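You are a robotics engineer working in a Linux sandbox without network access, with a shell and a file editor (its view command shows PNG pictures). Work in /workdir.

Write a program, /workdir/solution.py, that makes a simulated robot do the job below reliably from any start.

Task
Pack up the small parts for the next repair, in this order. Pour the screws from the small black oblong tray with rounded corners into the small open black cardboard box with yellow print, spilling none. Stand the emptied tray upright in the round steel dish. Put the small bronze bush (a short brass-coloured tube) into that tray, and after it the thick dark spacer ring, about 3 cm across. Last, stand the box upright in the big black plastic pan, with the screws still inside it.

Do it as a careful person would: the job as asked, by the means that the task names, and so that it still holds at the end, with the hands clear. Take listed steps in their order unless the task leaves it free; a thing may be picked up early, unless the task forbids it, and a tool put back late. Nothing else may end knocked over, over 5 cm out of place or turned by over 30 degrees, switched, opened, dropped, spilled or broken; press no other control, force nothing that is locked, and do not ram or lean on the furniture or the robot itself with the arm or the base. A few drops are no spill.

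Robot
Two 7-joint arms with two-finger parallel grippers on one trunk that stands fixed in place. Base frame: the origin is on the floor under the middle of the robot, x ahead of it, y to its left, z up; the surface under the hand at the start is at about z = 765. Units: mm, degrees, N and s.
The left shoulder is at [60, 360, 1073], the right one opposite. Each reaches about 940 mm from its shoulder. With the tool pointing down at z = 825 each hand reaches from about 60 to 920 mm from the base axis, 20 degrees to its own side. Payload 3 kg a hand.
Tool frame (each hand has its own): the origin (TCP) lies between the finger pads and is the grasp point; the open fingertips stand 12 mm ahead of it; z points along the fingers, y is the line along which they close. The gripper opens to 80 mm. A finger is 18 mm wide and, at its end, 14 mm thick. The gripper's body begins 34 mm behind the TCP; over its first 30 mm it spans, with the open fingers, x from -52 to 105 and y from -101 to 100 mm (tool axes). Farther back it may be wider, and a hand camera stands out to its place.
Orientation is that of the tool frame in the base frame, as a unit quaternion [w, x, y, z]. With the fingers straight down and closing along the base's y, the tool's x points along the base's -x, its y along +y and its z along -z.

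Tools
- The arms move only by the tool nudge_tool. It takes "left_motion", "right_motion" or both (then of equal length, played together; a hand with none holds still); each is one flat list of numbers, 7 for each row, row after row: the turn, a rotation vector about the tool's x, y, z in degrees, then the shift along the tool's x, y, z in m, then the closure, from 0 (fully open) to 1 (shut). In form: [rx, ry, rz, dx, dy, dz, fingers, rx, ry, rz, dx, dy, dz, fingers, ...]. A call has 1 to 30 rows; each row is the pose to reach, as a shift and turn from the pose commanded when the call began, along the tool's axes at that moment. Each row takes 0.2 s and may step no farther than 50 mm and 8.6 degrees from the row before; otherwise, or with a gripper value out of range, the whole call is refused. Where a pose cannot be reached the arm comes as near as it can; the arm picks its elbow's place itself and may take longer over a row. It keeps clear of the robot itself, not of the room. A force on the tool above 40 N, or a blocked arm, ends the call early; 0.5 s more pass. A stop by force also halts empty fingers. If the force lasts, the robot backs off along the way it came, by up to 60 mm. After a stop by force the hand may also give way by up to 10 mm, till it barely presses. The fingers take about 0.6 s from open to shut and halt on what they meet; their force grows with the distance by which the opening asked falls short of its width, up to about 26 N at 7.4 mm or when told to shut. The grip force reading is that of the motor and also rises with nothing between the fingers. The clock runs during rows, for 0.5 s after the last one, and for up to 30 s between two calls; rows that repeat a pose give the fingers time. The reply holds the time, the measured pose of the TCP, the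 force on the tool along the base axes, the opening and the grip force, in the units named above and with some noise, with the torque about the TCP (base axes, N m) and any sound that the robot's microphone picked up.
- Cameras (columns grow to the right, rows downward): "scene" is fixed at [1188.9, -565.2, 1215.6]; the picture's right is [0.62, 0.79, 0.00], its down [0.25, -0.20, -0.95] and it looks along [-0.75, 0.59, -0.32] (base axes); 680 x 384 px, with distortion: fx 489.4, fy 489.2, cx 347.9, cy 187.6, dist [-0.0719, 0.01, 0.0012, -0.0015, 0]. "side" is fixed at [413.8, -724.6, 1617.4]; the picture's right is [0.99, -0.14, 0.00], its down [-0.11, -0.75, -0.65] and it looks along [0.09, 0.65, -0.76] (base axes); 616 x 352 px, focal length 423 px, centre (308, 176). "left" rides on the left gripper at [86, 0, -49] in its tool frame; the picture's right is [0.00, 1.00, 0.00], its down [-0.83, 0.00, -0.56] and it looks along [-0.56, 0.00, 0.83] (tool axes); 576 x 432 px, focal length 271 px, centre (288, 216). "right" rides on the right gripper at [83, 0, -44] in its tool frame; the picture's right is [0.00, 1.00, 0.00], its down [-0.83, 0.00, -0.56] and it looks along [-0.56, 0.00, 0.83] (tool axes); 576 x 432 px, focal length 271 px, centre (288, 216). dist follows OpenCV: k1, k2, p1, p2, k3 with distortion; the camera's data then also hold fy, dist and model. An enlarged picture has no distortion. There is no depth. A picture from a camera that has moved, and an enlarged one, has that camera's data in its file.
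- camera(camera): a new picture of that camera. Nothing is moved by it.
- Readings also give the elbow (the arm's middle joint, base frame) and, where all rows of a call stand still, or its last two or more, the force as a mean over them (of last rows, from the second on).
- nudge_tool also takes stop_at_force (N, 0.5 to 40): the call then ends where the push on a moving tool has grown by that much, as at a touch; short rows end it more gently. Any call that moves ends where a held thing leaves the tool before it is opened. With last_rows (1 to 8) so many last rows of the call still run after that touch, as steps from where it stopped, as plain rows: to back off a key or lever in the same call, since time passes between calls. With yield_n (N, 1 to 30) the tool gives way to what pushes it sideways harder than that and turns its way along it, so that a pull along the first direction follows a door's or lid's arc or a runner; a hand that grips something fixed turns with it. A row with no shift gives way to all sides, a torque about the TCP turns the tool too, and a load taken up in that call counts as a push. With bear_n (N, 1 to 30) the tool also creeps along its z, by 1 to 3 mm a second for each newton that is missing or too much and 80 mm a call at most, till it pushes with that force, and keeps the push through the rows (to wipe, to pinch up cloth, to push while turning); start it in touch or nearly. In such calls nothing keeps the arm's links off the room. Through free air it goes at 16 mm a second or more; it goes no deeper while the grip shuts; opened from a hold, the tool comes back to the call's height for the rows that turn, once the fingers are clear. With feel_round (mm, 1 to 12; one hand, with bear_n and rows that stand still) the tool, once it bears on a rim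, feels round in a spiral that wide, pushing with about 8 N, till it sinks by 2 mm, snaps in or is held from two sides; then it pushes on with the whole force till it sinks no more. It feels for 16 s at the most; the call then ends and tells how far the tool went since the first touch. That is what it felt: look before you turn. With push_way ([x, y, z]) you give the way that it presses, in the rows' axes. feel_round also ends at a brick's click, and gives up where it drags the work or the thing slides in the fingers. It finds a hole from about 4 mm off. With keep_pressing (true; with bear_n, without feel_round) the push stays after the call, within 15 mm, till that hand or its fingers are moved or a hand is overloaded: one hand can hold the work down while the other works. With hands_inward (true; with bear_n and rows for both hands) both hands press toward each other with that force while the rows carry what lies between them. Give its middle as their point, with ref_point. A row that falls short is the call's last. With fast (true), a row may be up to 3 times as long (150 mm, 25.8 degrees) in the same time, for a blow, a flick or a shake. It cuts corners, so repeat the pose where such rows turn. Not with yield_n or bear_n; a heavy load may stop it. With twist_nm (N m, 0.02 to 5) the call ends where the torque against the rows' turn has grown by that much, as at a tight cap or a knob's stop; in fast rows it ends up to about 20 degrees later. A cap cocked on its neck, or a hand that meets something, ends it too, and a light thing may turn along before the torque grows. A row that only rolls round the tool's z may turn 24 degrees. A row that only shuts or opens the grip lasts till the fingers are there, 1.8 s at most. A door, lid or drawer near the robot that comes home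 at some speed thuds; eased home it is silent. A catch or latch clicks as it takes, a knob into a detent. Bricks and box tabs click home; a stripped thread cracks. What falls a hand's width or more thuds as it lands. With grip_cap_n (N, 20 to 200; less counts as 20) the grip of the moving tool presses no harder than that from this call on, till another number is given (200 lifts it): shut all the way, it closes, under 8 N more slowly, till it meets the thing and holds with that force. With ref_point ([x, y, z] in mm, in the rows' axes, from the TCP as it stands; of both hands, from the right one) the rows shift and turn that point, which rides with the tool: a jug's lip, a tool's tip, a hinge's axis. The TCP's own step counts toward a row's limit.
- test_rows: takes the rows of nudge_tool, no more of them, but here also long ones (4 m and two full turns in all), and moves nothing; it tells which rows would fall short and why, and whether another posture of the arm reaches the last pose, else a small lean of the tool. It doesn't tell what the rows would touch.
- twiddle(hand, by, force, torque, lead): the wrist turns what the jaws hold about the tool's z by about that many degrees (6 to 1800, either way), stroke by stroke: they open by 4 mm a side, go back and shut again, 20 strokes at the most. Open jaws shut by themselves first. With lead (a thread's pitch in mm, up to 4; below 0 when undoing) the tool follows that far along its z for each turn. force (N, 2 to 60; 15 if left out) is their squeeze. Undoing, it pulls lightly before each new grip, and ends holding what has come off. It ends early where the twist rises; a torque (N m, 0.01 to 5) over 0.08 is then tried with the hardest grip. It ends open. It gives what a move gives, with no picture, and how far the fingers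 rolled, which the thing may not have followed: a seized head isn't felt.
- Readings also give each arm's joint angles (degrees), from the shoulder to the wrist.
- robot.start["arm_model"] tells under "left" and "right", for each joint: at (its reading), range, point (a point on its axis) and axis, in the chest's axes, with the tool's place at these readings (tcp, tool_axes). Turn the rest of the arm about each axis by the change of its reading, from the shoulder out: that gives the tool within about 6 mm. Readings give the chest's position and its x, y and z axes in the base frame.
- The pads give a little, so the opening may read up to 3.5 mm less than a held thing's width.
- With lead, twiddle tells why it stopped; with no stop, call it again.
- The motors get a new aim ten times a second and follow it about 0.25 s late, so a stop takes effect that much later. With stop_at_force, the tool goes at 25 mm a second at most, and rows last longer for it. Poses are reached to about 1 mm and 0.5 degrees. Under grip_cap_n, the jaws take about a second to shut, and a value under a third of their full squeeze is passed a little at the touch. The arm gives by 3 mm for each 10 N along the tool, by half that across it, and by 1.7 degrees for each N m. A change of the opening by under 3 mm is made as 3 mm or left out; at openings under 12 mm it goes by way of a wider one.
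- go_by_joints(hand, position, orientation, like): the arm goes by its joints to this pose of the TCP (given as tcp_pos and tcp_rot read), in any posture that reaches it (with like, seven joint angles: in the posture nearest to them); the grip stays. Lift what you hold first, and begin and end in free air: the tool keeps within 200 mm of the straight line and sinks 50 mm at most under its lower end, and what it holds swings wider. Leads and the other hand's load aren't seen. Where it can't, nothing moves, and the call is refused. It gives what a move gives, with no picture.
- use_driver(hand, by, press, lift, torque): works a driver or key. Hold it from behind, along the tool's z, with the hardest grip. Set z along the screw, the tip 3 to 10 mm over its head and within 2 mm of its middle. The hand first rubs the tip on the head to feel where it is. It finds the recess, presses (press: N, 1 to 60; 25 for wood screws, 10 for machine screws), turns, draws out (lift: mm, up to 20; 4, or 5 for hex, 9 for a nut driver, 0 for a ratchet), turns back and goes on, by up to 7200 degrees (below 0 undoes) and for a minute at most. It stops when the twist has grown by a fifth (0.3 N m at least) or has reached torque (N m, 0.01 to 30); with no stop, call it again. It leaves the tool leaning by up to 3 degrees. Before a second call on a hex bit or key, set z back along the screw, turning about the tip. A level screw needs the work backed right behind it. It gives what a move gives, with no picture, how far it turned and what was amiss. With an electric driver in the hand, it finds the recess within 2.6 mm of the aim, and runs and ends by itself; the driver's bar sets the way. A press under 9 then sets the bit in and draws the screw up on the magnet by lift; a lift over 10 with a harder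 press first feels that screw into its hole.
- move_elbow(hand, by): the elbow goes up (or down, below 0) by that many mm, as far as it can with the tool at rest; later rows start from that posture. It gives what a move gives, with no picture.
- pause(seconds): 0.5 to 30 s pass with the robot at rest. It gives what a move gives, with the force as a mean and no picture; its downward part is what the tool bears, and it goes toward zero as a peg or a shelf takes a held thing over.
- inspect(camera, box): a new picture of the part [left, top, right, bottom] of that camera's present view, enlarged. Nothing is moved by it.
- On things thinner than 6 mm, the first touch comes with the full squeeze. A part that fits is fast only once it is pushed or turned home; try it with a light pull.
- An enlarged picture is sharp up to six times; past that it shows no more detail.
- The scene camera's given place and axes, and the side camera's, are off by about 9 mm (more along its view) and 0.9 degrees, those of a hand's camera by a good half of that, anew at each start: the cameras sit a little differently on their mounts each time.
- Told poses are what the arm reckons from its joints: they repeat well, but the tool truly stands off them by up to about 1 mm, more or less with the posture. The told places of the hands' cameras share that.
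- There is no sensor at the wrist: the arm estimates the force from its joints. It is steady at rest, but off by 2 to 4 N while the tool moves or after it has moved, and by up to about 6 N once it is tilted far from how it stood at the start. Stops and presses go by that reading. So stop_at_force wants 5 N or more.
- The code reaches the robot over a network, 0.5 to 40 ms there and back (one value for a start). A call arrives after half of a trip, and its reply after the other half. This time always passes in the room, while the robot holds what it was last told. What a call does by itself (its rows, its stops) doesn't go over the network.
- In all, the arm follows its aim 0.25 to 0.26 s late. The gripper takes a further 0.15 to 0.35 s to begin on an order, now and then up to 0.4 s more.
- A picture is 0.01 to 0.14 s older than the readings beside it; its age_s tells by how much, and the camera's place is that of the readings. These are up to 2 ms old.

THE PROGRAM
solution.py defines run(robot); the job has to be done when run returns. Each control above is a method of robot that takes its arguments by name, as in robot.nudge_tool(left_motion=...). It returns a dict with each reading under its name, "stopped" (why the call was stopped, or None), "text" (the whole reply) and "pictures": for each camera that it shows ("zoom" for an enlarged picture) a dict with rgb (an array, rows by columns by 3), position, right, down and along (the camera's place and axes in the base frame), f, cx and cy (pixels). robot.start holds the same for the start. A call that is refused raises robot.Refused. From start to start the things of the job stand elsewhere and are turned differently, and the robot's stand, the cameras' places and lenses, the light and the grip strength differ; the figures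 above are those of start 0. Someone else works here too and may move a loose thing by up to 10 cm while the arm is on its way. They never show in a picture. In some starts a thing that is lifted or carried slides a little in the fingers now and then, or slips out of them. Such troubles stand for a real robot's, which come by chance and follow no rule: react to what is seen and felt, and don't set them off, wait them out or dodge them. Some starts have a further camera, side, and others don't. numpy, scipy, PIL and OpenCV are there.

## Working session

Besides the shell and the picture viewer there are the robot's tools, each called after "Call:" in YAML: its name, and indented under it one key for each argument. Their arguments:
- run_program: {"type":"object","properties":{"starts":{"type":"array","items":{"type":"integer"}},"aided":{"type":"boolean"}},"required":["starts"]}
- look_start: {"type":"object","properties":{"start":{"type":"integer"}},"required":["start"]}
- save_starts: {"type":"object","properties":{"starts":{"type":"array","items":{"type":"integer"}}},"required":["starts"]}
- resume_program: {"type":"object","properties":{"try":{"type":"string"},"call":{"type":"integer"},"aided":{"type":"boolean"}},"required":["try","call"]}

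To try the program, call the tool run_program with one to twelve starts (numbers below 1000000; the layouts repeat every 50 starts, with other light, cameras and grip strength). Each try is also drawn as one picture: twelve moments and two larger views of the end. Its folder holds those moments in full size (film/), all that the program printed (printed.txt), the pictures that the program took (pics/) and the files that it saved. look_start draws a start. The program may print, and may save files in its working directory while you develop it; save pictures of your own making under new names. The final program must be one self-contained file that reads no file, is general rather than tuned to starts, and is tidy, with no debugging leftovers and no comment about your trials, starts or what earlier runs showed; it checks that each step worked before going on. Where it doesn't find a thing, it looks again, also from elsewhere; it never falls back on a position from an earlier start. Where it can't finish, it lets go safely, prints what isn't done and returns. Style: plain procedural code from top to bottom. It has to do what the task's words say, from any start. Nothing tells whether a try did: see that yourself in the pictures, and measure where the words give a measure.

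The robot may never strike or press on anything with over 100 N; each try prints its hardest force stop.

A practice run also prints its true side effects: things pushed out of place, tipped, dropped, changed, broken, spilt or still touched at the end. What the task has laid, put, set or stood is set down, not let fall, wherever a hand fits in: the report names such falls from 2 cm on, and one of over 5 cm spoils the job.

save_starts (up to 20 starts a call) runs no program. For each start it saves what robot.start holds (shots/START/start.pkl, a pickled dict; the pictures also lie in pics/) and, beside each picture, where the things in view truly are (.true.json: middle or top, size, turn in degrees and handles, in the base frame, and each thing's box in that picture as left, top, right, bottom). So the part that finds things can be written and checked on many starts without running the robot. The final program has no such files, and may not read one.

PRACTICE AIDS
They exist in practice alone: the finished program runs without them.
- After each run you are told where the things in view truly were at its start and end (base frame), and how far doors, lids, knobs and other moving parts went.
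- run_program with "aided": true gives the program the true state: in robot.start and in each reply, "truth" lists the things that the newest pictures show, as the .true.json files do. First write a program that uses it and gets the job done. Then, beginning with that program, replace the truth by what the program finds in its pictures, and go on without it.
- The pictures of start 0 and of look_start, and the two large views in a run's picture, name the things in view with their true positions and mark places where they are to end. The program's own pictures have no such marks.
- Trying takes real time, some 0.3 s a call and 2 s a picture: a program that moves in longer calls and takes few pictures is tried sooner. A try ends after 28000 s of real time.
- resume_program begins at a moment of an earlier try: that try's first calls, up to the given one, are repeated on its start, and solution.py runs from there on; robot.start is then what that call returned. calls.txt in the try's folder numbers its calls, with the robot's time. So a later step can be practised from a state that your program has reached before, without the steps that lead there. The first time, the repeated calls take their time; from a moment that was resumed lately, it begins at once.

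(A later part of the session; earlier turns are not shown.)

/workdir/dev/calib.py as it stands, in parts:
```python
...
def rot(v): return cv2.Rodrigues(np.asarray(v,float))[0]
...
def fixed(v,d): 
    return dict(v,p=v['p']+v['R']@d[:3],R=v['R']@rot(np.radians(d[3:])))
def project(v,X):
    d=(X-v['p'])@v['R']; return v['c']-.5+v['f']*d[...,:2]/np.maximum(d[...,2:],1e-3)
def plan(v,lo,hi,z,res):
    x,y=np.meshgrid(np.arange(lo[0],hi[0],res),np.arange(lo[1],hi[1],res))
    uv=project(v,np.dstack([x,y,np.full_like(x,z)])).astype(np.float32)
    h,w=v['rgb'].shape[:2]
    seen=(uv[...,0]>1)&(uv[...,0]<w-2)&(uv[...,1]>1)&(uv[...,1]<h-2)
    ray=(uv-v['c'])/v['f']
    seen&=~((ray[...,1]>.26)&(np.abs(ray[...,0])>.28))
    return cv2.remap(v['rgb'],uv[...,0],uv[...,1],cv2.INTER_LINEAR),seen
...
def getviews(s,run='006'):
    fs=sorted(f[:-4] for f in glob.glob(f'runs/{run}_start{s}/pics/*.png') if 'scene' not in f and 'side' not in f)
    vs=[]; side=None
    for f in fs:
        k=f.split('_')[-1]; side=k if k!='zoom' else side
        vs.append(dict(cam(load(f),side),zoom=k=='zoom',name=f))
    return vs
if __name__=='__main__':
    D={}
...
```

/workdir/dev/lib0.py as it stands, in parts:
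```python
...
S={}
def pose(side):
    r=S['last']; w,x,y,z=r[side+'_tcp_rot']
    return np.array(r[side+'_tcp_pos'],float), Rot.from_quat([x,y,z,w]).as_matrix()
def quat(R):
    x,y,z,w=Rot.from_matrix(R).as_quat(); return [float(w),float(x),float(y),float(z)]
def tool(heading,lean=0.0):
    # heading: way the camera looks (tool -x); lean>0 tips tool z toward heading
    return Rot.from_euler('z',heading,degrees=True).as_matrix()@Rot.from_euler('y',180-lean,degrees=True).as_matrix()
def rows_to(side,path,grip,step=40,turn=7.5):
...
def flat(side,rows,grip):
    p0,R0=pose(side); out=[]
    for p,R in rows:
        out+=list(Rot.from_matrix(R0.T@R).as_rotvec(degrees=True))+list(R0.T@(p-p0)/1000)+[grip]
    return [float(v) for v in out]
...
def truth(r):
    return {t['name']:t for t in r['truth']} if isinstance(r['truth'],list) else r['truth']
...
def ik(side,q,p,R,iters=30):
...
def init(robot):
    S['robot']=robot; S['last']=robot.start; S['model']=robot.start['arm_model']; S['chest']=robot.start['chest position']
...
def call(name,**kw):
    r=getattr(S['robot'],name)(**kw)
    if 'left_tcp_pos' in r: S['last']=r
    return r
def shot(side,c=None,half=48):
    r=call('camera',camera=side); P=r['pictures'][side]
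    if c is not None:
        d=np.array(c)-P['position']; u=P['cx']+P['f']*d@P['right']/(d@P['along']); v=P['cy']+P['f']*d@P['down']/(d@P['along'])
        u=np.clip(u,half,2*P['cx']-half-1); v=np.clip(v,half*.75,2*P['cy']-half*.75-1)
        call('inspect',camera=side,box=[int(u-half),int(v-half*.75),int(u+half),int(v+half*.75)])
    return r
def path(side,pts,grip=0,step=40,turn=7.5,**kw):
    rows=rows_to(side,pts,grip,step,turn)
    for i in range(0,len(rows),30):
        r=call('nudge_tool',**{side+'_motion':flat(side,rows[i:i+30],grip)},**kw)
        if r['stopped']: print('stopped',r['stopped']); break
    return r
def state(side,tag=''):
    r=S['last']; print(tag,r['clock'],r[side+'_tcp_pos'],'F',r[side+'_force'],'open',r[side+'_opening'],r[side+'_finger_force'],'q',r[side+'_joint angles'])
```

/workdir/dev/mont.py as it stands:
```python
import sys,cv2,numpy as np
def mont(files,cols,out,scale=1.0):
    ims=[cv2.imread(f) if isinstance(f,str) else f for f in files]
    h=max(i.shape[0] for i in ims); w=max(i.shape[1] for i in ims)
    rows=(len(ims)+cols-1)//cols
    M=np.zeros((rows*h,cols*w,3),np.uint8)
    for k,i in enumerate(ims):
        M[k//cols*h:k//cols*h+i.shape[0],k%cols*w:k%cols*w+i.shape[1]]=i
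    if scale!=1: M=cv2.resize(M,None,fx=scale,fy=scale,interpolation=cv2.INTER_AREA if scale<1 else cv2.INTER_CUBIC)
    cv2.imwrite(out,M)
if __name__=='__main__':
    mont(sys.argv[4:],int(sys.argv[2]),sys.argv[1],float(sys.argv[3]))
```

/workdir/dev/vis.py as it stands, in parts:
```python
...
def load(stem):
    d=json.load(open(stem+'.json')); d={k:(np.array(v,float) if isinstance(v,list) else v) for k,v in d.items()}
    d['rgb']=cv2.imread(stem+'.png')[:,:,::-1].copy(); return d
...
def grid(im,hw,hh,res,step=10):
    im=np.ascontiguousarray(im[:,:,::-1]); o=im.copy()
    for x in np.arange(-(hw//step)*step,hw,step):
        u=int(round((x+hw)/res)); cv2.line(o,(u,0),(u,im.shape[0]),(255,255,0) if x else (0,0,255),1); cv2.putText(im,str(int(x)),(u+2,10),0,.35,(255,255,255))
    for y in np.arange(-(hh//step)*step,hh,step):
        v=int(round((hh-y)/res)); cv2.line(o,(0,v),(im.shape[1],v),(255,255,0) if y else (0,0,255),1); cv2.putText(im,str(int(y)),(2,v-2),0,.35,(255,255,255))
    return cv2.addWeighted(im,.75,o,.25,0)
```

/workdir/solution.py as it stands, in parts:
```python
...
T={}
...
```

View /tmp/a.png

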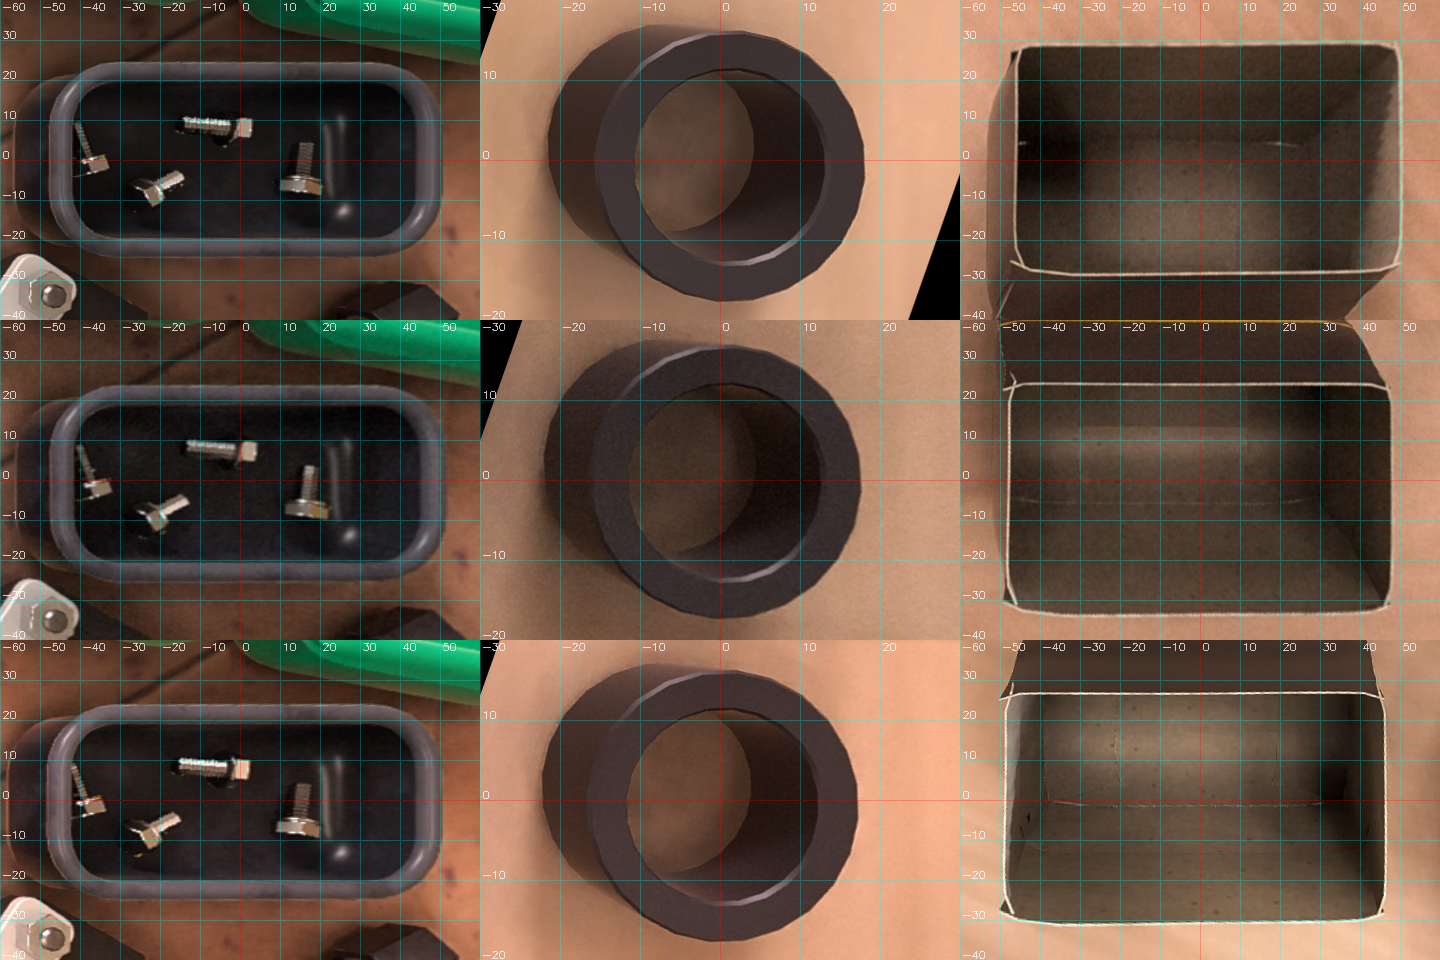

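```bash
cd /workdir
cat dev/lib0.py > solution.py; cat >> solution.py <<'E'
MOUNT=np.array([86,0,-49.])
def tr(tag):
    print(tag,[(t['name'][:10],t['centre'],t['yaw'],t['tilt']) for t in S['last']['truth'] if t['name'] in('screw tray','screw') or 'case' in t['name']])
def run(robot):
    init(robot); T=truth(robot.start)
    c=np.array(T['screw tray']['centre']); yaw=T['screw tray']['yaw']
    a=np.array([np.cos(np.radians(yaw)),np.sin(np.radians(yaw)),0]); w=np.array([-a[1],a[0],0]); up=np.array([0,0,1.])
    path('right',[(c+[-260,-330,170],tool(75,45))])
    R=tool(yaw+180,-37); g=c-34*a+20.5*w+14.5*up; h=g-25*a+60*up
    q,ok=ik('left',[20,40,0,60,0,40,-180],h,R,200); print(q,ok)
    path('left',[pose('left')],.84)
    call('go_by_joints',hand='left',position=h.tolist(),orientation=quat(R),like=q.tolist()); state('left','hover')
    print(call('test_rows',left_motion=flat('left',rows_to('left',[(g+20*up,R),(g,R)],0,10),.84))['text'])
    path('left',[(g+18*up,R),(g+18*up,R)],.84,step=15); state('left','above'); print(g+18*up)
    shot('left',c,110); tr('a')
    print([t for t in S['last']['truth'] if 'screw'!=t['name']])
    path('left',[(g,R)],.84,step=4,stop_at_force=8); state('left','down'); print(g); tr('b')
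    shot('left',c,150); shot('right',c+[-250,170,100],110); shot('right',c,50)
    path('left',[pose('left')],1); state('left','shut'); tr('c'); shot('left',c,150)
    path('left',[(g+8*up-2*a,R)],1,step=5); state('left','lift'); tr('d')
    path('left',[(g+60*up-20*a,R)],1,step=10); state('left','lift'); tr('e'); shot('left'); shot('right',c+60*up,50)
    for k in range(3):
        path('left',[(g+80*up-(60+50*k)*a,R)],1,step=15); state('left','lift'); tr('f')
    shot('left')
E
```

```text
(no output)
```

Call:
run_program:
  starts: [3]
  aided: true

```text
start 3: the program crashed; ended at 12 s after 7 calls; force stops 0; side effects: none; picture: runs/007_start3/film.png
truly, at the start (base frame, mm): screw tray middle [900.0, -26.0, 776.0], turned -28.0 degrees; box of wood screws middle [496.0, -105.0, 786.0], turned -78.0 degrees; screw middle [924.0, -41.0, 772.0], turned 46.0 degrees; steel parts dish middle [345.0, 96.0, 781.0], turned 68.0 degrees; bronze bush middle [368.0, -121.0, 769.0], turned -65.0 degrees; spacer ring middle [404.0, 237.0, 766.0], turned 158.0 degrees; drain pan middle [326.0, -361.0, 789.0], turned 94.0 degrees; compressor shaft middle [626.0, 204.0, 878.0], turned to -0.0 degrees (shut 0.0, open 360.0); compressor middle [630.0, 211.0, 820.0], turned -90.0 degrees; socket wrench middle [584.0, 100.0, 768.0], turned 4.0 degrees; cold chisel middle [679.0, 134.0, 770.0], turned 1.0 degrees; hook pick middle [647.0, 69.0, 769.0], turned -32.0 degrees; 8 mm spanner middle [711.0, 74.0, 767.0], turned 147.0 degrees; wire scrap middle [595.0, -16.0, 766.0], turned -82.0 degrees; screwdriver middle [720.0, -201.0, 778.0], turned 17.0 degrees; short socket middle [765.0, 111.0, 776.0], turned 5.0 degrees
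truly, at the end (base frame, mm): screw tray middle [900.0, -26.0, 776.0], turned -28.0 degrees; box of wood screws middle [496.0, -105.0, 786.0], turned -78.0 degrees; screw middle [875.0, -8.0, 772.0], turned 76.0 degrees; screw middle [888.0, -28.0, 772.0], turned -4.0 degrees; screw middle [908.0, -20.0, 772.0], turned 146.0 degrees; screw middle [924.0, -41.0, 772.0], turned 46.0 degrees; steel parts dish middle [345.0, 96.0, 781.0], turned 68.0 degrees; bronze bush middle [368.0, -121.0, 769.0], turned -65.0 degrees; spacer ring middle [404.0, 237.0, 766.0], turned 158.0 degrees; drain pan middle [326.0, -361.0, 789.0], turned 94.0 degrees; puller left jaw middle [815.0, -41.0, 773.0], turned to -0.0 degrees (shut -8.0, open 30.0); bearing puller middle [858.0, -87.0, 774.0], turned 179.0 degrees; puller screw middle [854.0, -87.0, 774.0], turned to -0.0 degrees (shut 0.0, open 360.0); straight circlip pliers middle [955.0, 101.0, 775.0], turned 51.0 degrees; straight circlip pliers handle middle [930.0, 98.0, 775.0], turned to 0.0 degrees (shut 0.0, open 32.0); circlip middle [802.0, 103.0, 766.0], turned -150.0 degrees
truly, parts that move: compressor shaft turns from 0 (shut) to 360 (open) degrees: -0 at the start, -0 to -0 on the way, -0 at the end; long nose pliers handle turns from 0 (shut) to 32 (open) degrees: 0 at the start, 0 to 0 on the way, 0 at the end; puller right jaw turns from -8 (shut) to 30 (open) degrees: -0 at the start, -0 to -0 on the way, -0 at the end; puller tip slides from -50 (shut) to 20 (open) mm: -0 at the start, -0 to -0 on the way, -0 at the end; puller left jaw turns from -8 (shut) to 30 (open) degrees: -0 at the start, -0 to -0 on the way, -0 at the end; straight circlip pliers handle turns from 0 (shut) to 32 (open) degrees: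 0 at the start, 0 to 0 on the way, 0 at the end; puller screw turns from 0 (shut) to 360 (open) degrees: -0 at the start, -0 to -0 on the way, -0 at the end; second case latch turns from 0 (shut) to 100 (open) degrees: -0 at the start, -0 to -0 on the way, -0 at the end
[  19.87486744   64.10004557    4.85674706   64.43195136    0.43752761
   14.77969652 -187.84591964] True
hover 10.0 [857.5, 20.1, 850.1] F [-0.1, -0.1, -3.4] open 12.9 0.0 q [18.4, 64.3, 6.7, 64.5, -3.7, 14.4, -185.4]
every row is in reach
above 11.5 [878.7, 7.7, 808.5] F [-1.5, 1.4, -3.2] open 12.9 0.1 q [19.9, 79.7, 7.1, 41.5, -4.1, 22.4, -185.7]
[879.60394888   8.06245879 808.5       ]
Traceback (most recent call last):
  File "solution.py", line 91, in run
    shot('left',c,110); tr('a')
                        ~~^^^^^
  File "solution.py", line 79, in tr
    print(tag,[(t['name'][:10],t['centre'],t['yaw'],t['tilt']) for t in S['last']['truth'] if t['name'] in('screw tray','screw') or 'case' in t['name']])
                                           ~^^^^^^^
KeyError: 'yaw'
```

```bash
cd /workdir; sed -i "s/ or 'case' in t\['name'\]//; s/    print(\[t for t in S\['last'\]\['truth'\] if 'screw'!=t\['name'\]\])//" solution.py
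```

```text
(no output)
```

Call:
run_program:
  starts: [3]
  aided: true

```text
start 3: the program ran to its end; ended at 21 s after 26 calls; force stops 0; side effects: screw tray is still touched; picture: runs/008_start3/film.png
truly, at the start (base frame, mm): screw tray middle [900.0, -26.0, 776.0], turned -28.0 degrees; box of wood screws middle [496.0, -105.0, 786.0], turned -78.0 degrees; screw middle [924.0, -41.0, 772.0], turned 46.0 degrees; steel parts dish middle [345.0, 96.0, 781.0], turned 68.0 degrees; bronze bush middle [368.0, -121.0, 769.0], turned -65.0 degrees; spacer ring middle [404.0, 237.0, 766.0], turned 158.0 degrees; drain pan middle [326.0, -361.0, 789.0], turned 94.0 degrees; compressor shaft middle [626.0, 204.0, 878.0], turned to -0.0 degrees (shut 0.0, open 360.0); compressor middle [630.0, 211.0, 820.0], turned -90.0 degrees; socket wrench middle [584.0, 100.0, 768.0], turned 4.0 degrees; cold chisel middle [679.0, 134.0, 770.0], turned 1.0 degrees; hook pick middle [647.0, 69.0, 769.0], turned -32.0 degrees; 8 mm spanner middle [711.0, 74.0, 767.0], turned 147.0 degrees; wire scrap middle [595.0, -16.0, 766.0], turned -82.0 degrees; screwdriver middle [720.0, -201.0, 778.0], turned 17.0 degrees; short socket middle [765.0, 111.0, 776.0], turned 5.0 degrees
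truly, at the end (base frame, mm): screw tray middle [758.0, 48.0, 855.0], turned -28.0 degrees; box of wood screws middle [496.0, -105.0, 786.0], turned -78.0 degrees; screw middle [736.0, 70.0, 852.0], turned 72.0 degrees; screw middle [747.0, 49.0, 852.0], turned -5.0 degrees; screw middle [767.0, 56.0, 852.0], turned 144.0 degrees; screw middle [783.0, 34.0, 852.0], turned 46.0 degrees; steel parts dish middle [345.0, 96.0, 781.0], turned 68.0 degrees; bronze bush middle [368.0, -121.0, 769.0], turned -65.0 degrees; spacer ring middle [404.0, 237.0, 766.0], turned 158.0 degrees; drain pan middle [326.0, -361.0, 789.0], turned 94.0 degrees; short socket middle [765.0, 111.0, 776.0], turned 5.0 degrees; 8 mm spanner middle [711.0, 74.0, 767.0], turned 147.0 degrees; circlip middle [802.0, 103.0, 766.0], turned -150.0 degrees; cold chisel middle [679.0, 134.0, 770.0], turned 1.0 degrees; hook pick middle [647.0, 69.0, 769.0], turned -32.0 degrees; compressor shaft middle [626.0, 204.0, 878.0], turned to -0.0 degrees (shut 0.0, open 360.0)
truly, parts that move: compressor shaft turns from 0 (shut) to 360 (open) degrees: -0 at the start, -0 to -0 on the way, -0 at the end; long nose pliers handle turns from 0 (shut) to 32 (open) degrees: 0 at the start, 0 to 0 on the way, 0 at the end; puller right jaw turns from -8 (shut) to 30 (open) degrees: -0 at the start, -0 to -0 on the way, -0 at the end; puller tip slides from -50 (shut) to 20 (open) mm: -0 at the start, -0 to -0 on the way, -0 at the end; puller left jaw turns from -8 (shut) to 30 (open) degrees: -0 at the start, -0.3 to -0 on the way, -0.3 at the end; straight circlip pliers handle turns from 0 (shut) to 32 (open) degrees: 0 at the start, 0 to 0 on the way, 0 at the end; puller screw turns from 0 (shut) to 360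 (open) degrees: -0 at the start, -0 to -0 on the way, -0 at the end; second case latch turns from 0 (shut) to 100 (open) degrees: -0 at the start, -0 to -0 on the way, -0 at the end
 [19.6, 80.3, 7.7, 40.6, -4.8, 22.5, -185.6]
[879.60394888   8.06245879 808.5       ]
a [('screw tray', [900.0, -26.0, 776.0], -28.0, 0), ('screw', [924.0, -41.0, 772.0], 46.0, 9)]
down 13.2 [879.7, 7.8, 791.3] F [0.3, 2.8, -1.3] open 12.9 0.0 q [20.2, 85.0, 7.6, 34.5, -5.1, 23.9, -185.8]
[879.60394888   8.06245879 790.5       ]
b [('screw tray', [900.0, -26.0, 776.0], -28.0, 0), ('screw', [875.0, -8.0, 772.0], 77.0, 6), ('screw', [888.0, -28.0, 772.0], -4.0, 9), ('screw', [908.0, -20.0, 772.0], 146.0, 9), ('screw', [924.0, -41.0, 772.0], 46.0, 9)]
shut 14.3 [879.9, 7.9, 791.3] F [-0.8, 2.7, -0.4] open 3.1 22.0 q [20.2, 85.2, 7.6, 34.0, -5.0, 24.1, -185.8]
c [('screw tray', [900.0, -27.0, 776.0], -28.0, 0), ('screw', [889.0, -26.0, 772.0], -4.0, 9), ('screw', [908.0, -20.0, 772.0], 145.0, 9), ('screw', [925.0, -41.0, 772.0], 46.0, 9)]
lift 15.4 [877.6, 8.6, 797.2] F [0.9, 1.4, -3.8] open 3.1 21.9 q [19.7, 81.2, 7.5, 40.7, -5.4, 21.6, -185.3]
d [('screw tray', [897.0, -26.0, 782.0], -28.0, 0), ('screw', [875.0, -5.0, 778.0], 72.0, 9), ('screw', [887.0, -25.0, 778.0], -4.0, 9), ('screw', [906.0, -19.0, 778.0], 144.0, 9), ('screw', [922.0, -40.0, 778.0], 46.0, 9)]
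lift 17.1 [862.4, 18.0, 851.7] F [0.8, 1.5, -5.6] open 3.1 22.1 q [17.2, 65.8, 8.8, 61.4, -6.3, 16.8, -184.7]
e [('screw tray', [882.0, -17.0, 836.0], -28.0, 0), ('screw', [860.0, 4.0, 833.0], 71.0, 9), ('screw', [871.0, -16.0, 833.0], -5.0, 9), ('screw', [891.0, -10.0, 832.0], 144.0, 9), ('screw', [907.0, -32.0, 832.0], 45.0, 9)]
lift 18.2 [826.6, 36.3, 869.4] F [0.2, 1.5, -4.6] open 3.1 22.0 q [17.0, 54.5, 7.2, 80.0, -3.6, 9.0, -185.3]
f [('screw tray', [847.0, 2.0, 854.0], -28.0, 0), ('screw', [824.0, 23.0, 850.0], 72.0, 9), ('screw', [836.0, 3.0, 850.0], -5.0, 9), ('screw', [855.0, 9.0, 850.0], 144.0, 9), ('screw', [871.0, -12.0, 850.0], 46.0, 9)]
lift 19.6 [782.9, 59.6, 871.2] F [0.3, 1.4, -5.3] open 3.1 21.5 q [15.0, 46.4, 8.1, 95.5, -4.7, 1.7, -184.6]
f [('screw tray', [803.0, 25.0, 856.0], -28.0, 0), ('screw', [781.0, 46.0, 852.0], 72.0, 9), ('screw', [792.0, 26.0, 852.0], -5.0, 9), ('screw', [811.0, 32.0, 852.0], 144.0, 9), ('screw', [828.0, 11.0, 852.0], 46.0, 9)]
lift 20.9 [738.2, 83.0, 870.5] F [0.4, 1.0, -3.7] open 3.1 21.5 q [12.9, 39.8, 8.9, 108.5, -6.1, -4.6, -183.8]
f [('screw tray', [758.0, 48.0, 855.0], -28.0, 0), ('screw', [736.0, 70.0, 852.0], 72.0, 9), ('screw', [747.0, 49.0, 852.0], -5.0, 9), ('screw', [767.0, 56.0, 852.0], 144.0, 9), ('screw', [783.0, 34.0, 852.0], 46.0, 9)]
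```

```bash
cd /workdir; python3 dev/mont.py /tmp/a.png 3 0.8 $(ls runs/008_start3/pics/*zoom.png) $(ls runs/008_start3/pics/*left.png | tail -3)
```

```text
(no output)
```

View /tmp/a.png

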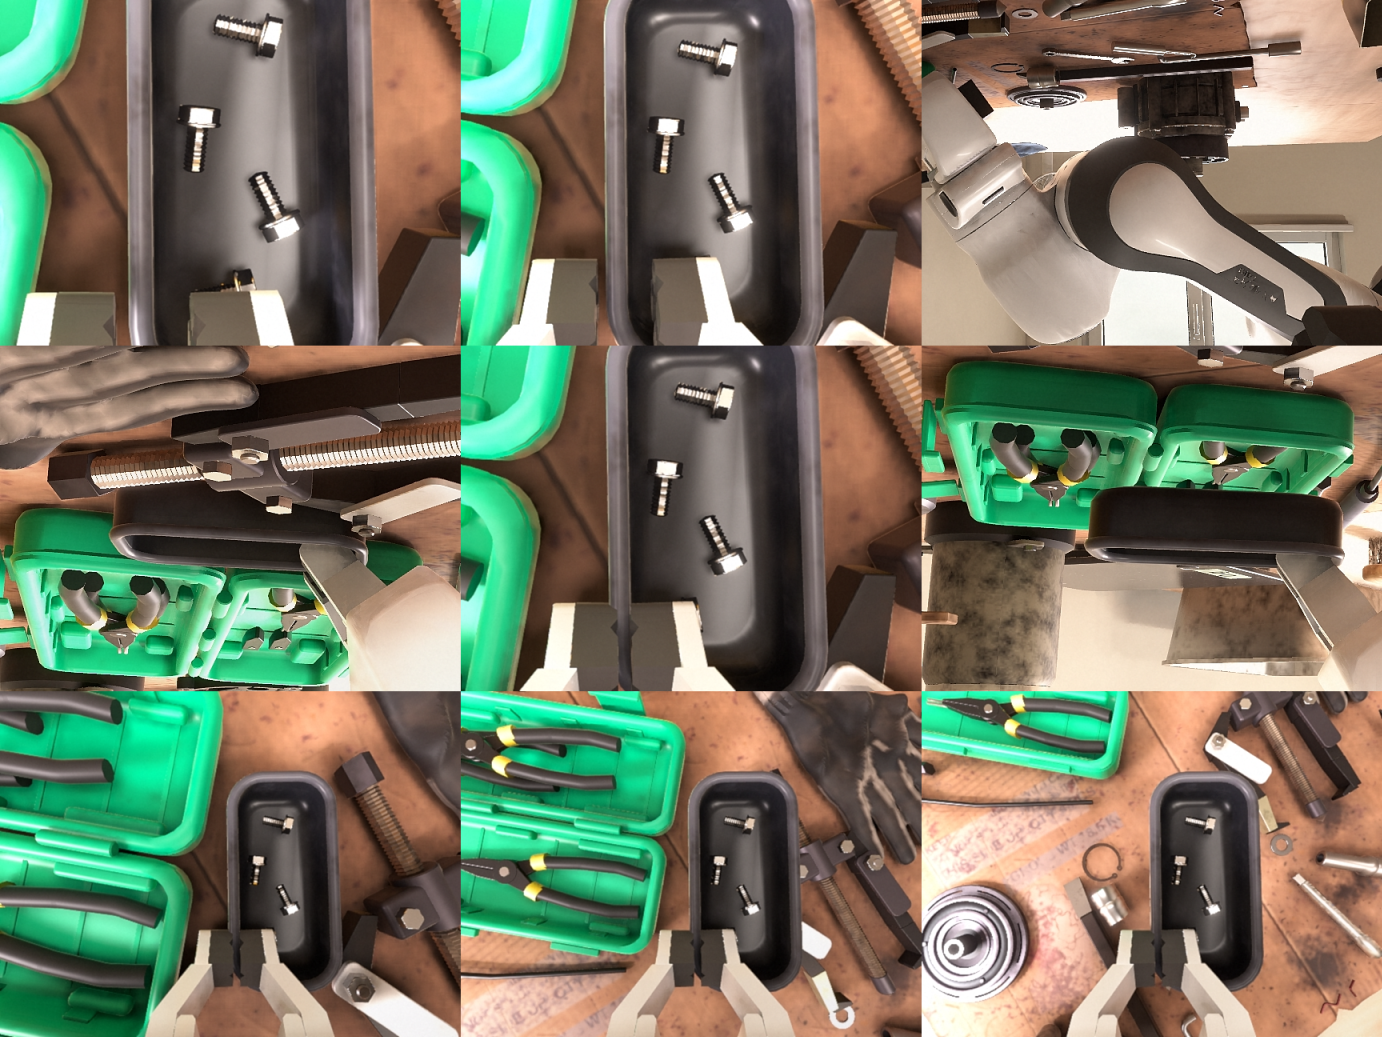

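```bash
cd /workdir
cat > dev/sweep.py <<'E'
import sys; sys.path.insert(0,'dev')
from calib import *; from mont import mont
D=pickle.load(open('dev/D.pkl','rb'))
def relief(views):
    lo,hi,res=(180,-640),(1060,640),4.
    levels=np.arange(765,930,10.); scores=[]
    blur=lambda a:cv2.blur(a,(9,9))
    for z in levels:
        total=0;count=0;own=0
        for v in views:
            im,seen=plan(v,lo,hi,z,res)
            g=np.log(cv2.cvtColor(im,cv2.COLOR_RGB2GRAY).astype(np.float32)+20)
            g-=cv2.GaussianBlur(g,(0,0),4)
            seen=cv2.erode(seen.astype(np.float32),np.ones((5,5)))
            g=g*seen/np.sqrt(blur(g*g)+.01)
            total=total+g; own=own+g*g; count=count+seen
        scores.append(blur(total**2-own)/np.maximum(blur(count*(count-1)),6))
    scores=np.array(scores)
    top=levels[scores.argmax(0)]
    top[(scores.max(0)<.2)|(scores.max(0)<scores[:2].max(0)+.1)]=765
    return cv2.medianBlur(top.astype(np.float32),5),scores.max(0)
ims=[]
for s in (1,3,5,6,8,12):
    vs=getviews(s)[:10]; vs=[fixed(v,D[s][:6] if v['side']=='left' else D[s][6:]) for v in vs]
    for v in vs: v['rgb']=cv2.GaussianBlur(v['rgb'],(0,0),1.2)
    t=time.time(); h,sc=relief(vs); print(time.time()-t)
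    ims+=[cv2.applyColorMap(np.clip((h-765)*1.6,0,255).astype(np.uint8),cv2.COLORMAP_JET)]
mont(ims,6,'/tmp/a.png')
E
python3 dev/sweep.py
```

```text
0.9000964164733887
0.7278342247009277
0.7386243343353271
0.7251904010772705
0.7263340950012207
0.6912562847137451
```

View /tmp/a.png

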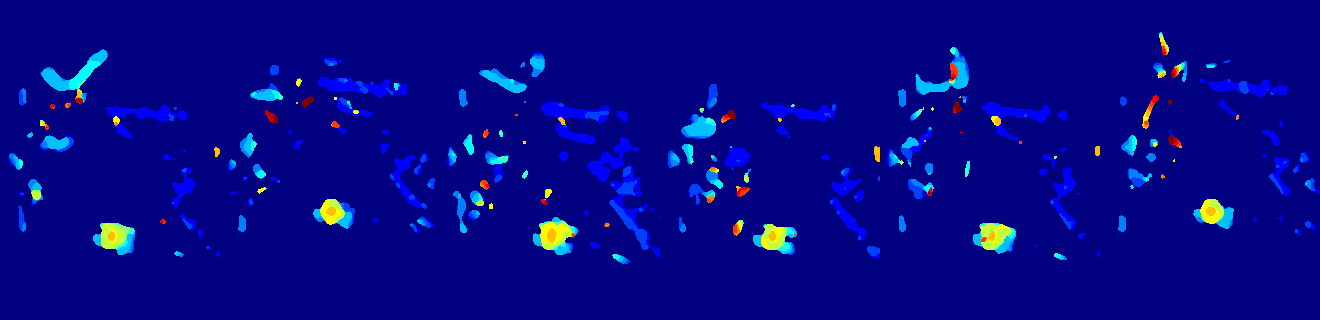

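```bash
cd /workdir
cat > dev/det.py <<'E'
import sys; sys.path.insert(0,'dev')
from calib import *
def spin(deg): return rot([0,0,np.radians(deg)])
def outline(length,width,corner,gap):
    a,b=length/2-corner,width/2-corner; pts=[];nrm=[]
    for k,(sx,sy) in enumerate(((1,1),(-1,1),(-1,-1),(1,-1))):
        n=max(1,round(np.pi/2*corner/gap)); centre=np.array([sx*a,sy*b,0])
        for t in np.pi/2*(k+(np.arange(n)+.5)/n):
            nrm.append([np.cos(t),np.sin(t),0]); pts.append(centre+corner*np.array(nrm[-1]))
        out=spin(90*k+90)[:,0]; run=2*(b if k%2 else a); n=round(run/gap)
        for t in (np.arange(n)+.5)/max(n,1):
            nrm.append(out); pts.append(centre+corner*out+t*run*spin(90*k+180)[:,0])
    return np.array(pts),np.array(nrm)
def sample(im,uv):
    uv=uv.astype(np.float32); s=uv.shape[:-1]
    return cv2.remap(im,uv.reshape(s[0],-1,2),None,cv2.INTER_LINEAR,borderMode=cv2.BORDER_REPLICATE).reshape(*s,-1)
def logim(v,mm,at):
    px=mm*v['f']/np.linalg.norm(at-v['p'])
    return np.log(cv2.GaussianBlur(v['rgb'].astype(np.float32),(0,0),max(px,.5))+15)
def edges(v,im,P,N,reach):
    s=np.linspace(-reach,reach,25)
    uv=project(v,P[:,None]+s[:,None]*N[:,None])
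    g=np.linalg.norm(np.gradient(sample(im,uv),axis=1),axis=2)/(s[1]-s[0])
    k=(g*(1-.5*(s/reach)**2)).argmax(1); i=np.arange(len(P))
    h,w=im.shape[:2]; ok=(k>0)&(k<24)&(uv.min((1,2))>0)&(uv[...,0].max(1)<w-1)&(uv[...,1].max(1)<h-1)
    t=project(v,P+np.cross([0,0,1],N))-project(v,P); t/=np.linalg.norm(t,axis=1)[:,None]
    return uv[i,k],np.c_[t[:,1],-t[:,0]],g[i,k]*ok
if __name__=='__main__':
    D=pickle.load(open('dev/D.pkl','rb'))
    data=[]
    for s in range(1,13):
        vs=[fixed(v,D[s][:6] if v['side']=='left' else D[s][6:]) for v in getviews(s)]
        data.append((vs,pickle.load(open(f'runs/006_start{s}/T.pkl','rb'))))
    for name,p0,gap in (('screw tray',[97,48,15,788],3),('screw tray',[88,39,10.5,788],3),('box of wood screws',[98,58,3,809],3),('steel parts dish',[151,151,75.5,802],6),('drain pan',[222,162,30,817],8),('spacer ring',[34,34,17,772],3),('spacer ring',[24,24,12,772],3),('bronze bush',[18,18,9,778],2),('bronze bush',[10.5,10.5,5.25,778],2)):
        p=np.array(p0+[0,0],float); rnd=p0[0]==p0[1]
        for it in range(3):
            pts,nrm=outline(*p[:3],gap); rows=[]
            for vs,T in data:
                c=np.r_[T[name]['centre'][:2],p[3]]; R=spin(T[name]['yaw']); c=c+R@np.r_[p[4:],0]
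                for v in vs:
                    mm=np.linalg.norm(c-v['p'])/v['f']
                    if mm>(1.6 if p[0]>90 else 1.0 if p[0]>80 else .7) or (c-v['p'])@v['R'][:,2]<50: continue
                    P=pts@R.T+c; N=nrm@R.T
                    uv,n,g=edges(v,logim(v,.3,c),P,N,2+2*(p[0]>90)*(it==0)+mm/2); ok=g>.1
                    if ok.mean()<.5: continue
                    e=((uv-project(v,P))*n).sum(1)*mm
                    J=lambda d:((project(v,P+d*.1)-project(v,P))*n).sum(1)*mm*10
                    cor=(np.abs(nrm[:,:2]).min(1)>1e-6)[:,None]
                    sx=np.sign(pts[:,:1])*R[:,0]/2; sy=np.sign(pts[:,1:2])*R[:,1]/2
                    A=np.c_[J(N/2) if rnd else J(sx),J(sy)*(not rnd),J((N-2*sx-2*sy)*cor)*(not rnd),J(np.array([0,0,1.])),J(R[:,0]),J(R[:,1])]
                    rows.append(np.c_[A,e][ok])
            M=np.concatenate(rows); d=least_squares(lambda d:np.r_[M[:,:6]@d-M[:,6],.01*d],np.zeros(6),loss='cauchy',f_scale=.7).x
            p+=d
            if rnd: p[1]=p[0]; p[2]=p[0]/2
        print(name,p.round(1),len(rows),np.median(np.abs(M[:,:6]@d-M[:,6])).round(2))
E
python3 dev/det.py
```

```text
screw tray [ 96.8  44.   17.9 787.9  -0.9   2.5] 51 0.53
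screw tray [ 8.290e+01  3.760e+01  1.080e+01  7.939e+02 -5.700e+00 -3.000e-01] 13 0.36
box of wood screws [ 9.350e+01  5.550e+01  6.700e+00  8.132e+02  5.000e-01 -1.500e+00] 62 0.73
steel parts dish [1.490e+02 1.490e+02 7.450e+01 8.017e+02 0.000e+00 1.000e-01] 34 0.66
drain pan [ 2.241e+02  1.648e+02  3.330e+01  8.187e+02 -1.000e-01  2.000e-01] 29 0.55
spacer ring [ 3.340e+01  3.340e+01  1.670e+01  7.722e+02 -0.000e+00 -2.000e-01] 23 0.38
spacer ring [ 2.390e+01  2.390e+01  1.200e+01  7.721e+02 -0.000e+00 -1.000e-01] 23 0.37
bronze bush [ 1.750e+01  1.750e+01  8.800e+00  7.778e+02 -2.000e-01  5.000e-01] 21 0.4
bronze bush [ 9.50e+00  9.50e+00  4.80e+00  7.78e+02 -2.00e-01  4.00e-01] 22 0.33
```

```bash
cd /workdir; cat >> dev/det.py <<'E'
from vis import grid
def orth(v,c,z,yaw,hw,hh,res,step=10):
    a=np.radians(yaw); ex=np.array([np.cos(a),np.sin(a),0]); ey=np.array([-np.sin(a),np.cos(a),0])
    u,w=np.meshgrid(np.arange(-hw,hw,res),np.arange(-hh,hh,res))
    uv=project(v,np.array([c[0],c[1],z])+u[...,None]*ex-w[...,None]*ey).astype(np.float32)
    return grid(cv2.remap(v['rgb'],uv[...,0],uv[...,1],cv2.INTER_LINEAR),hw,hh,res,step)
E
python3 - <<'E'
import sys; sys.path.insert(0,'dev')
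from det import *; from mont import mont
D=pickle.load(open('dev/D.pkl','rb'))
a=[fixed(v,D[3][:6]) for v in getviews(3,'008') if v['side']=='left' and not v['zoom']]
b=[fixed(v,D[3][:6]) for v in getviews(3) if v['side']=='left'][-1]
ims=[]
for v in (a[1],a[2],b):
    print(v['name'],v['p'])
    for z in (786,):
        ims.append(orth(v,[900,-26],z,-28,56,32,.16,5))
for s in (1,5,12):
    vs=[fixed(v,D[s][:6] if v['side']=='left' else D[s][6:]) for v in getviews(s)]; T=pickle.load(open(f'runs/006_start{s}/T.pkl','rb'))
    z=[v for v in vs if v['zoom']][0]; t=T['box of wood screws']; print(spin(t['yaw']).T@(z['p']-t['centre']))
    ims.append(orth(z,t['centre'],809,t['yaw'],56,32,.16,5))
mont(ims,2,'/tmp/a.png')
E
```

```text
runs/008_start3/pics/007_left [914.48792881  -8.46927792 901.03727272]
runs/008_start3/pics/010_left [913.78802451  -9.27265306 883.95007734]
runs/006_start3/pics/043_zoom [ 717.09815469   71.05009401 1003.80951405]
[-46.69667213 -73.78762324 159.27218694]
[-31.21298066  77.40498905 162.66497678]
[  1.71824224  74.51435151 143.62307629]
```

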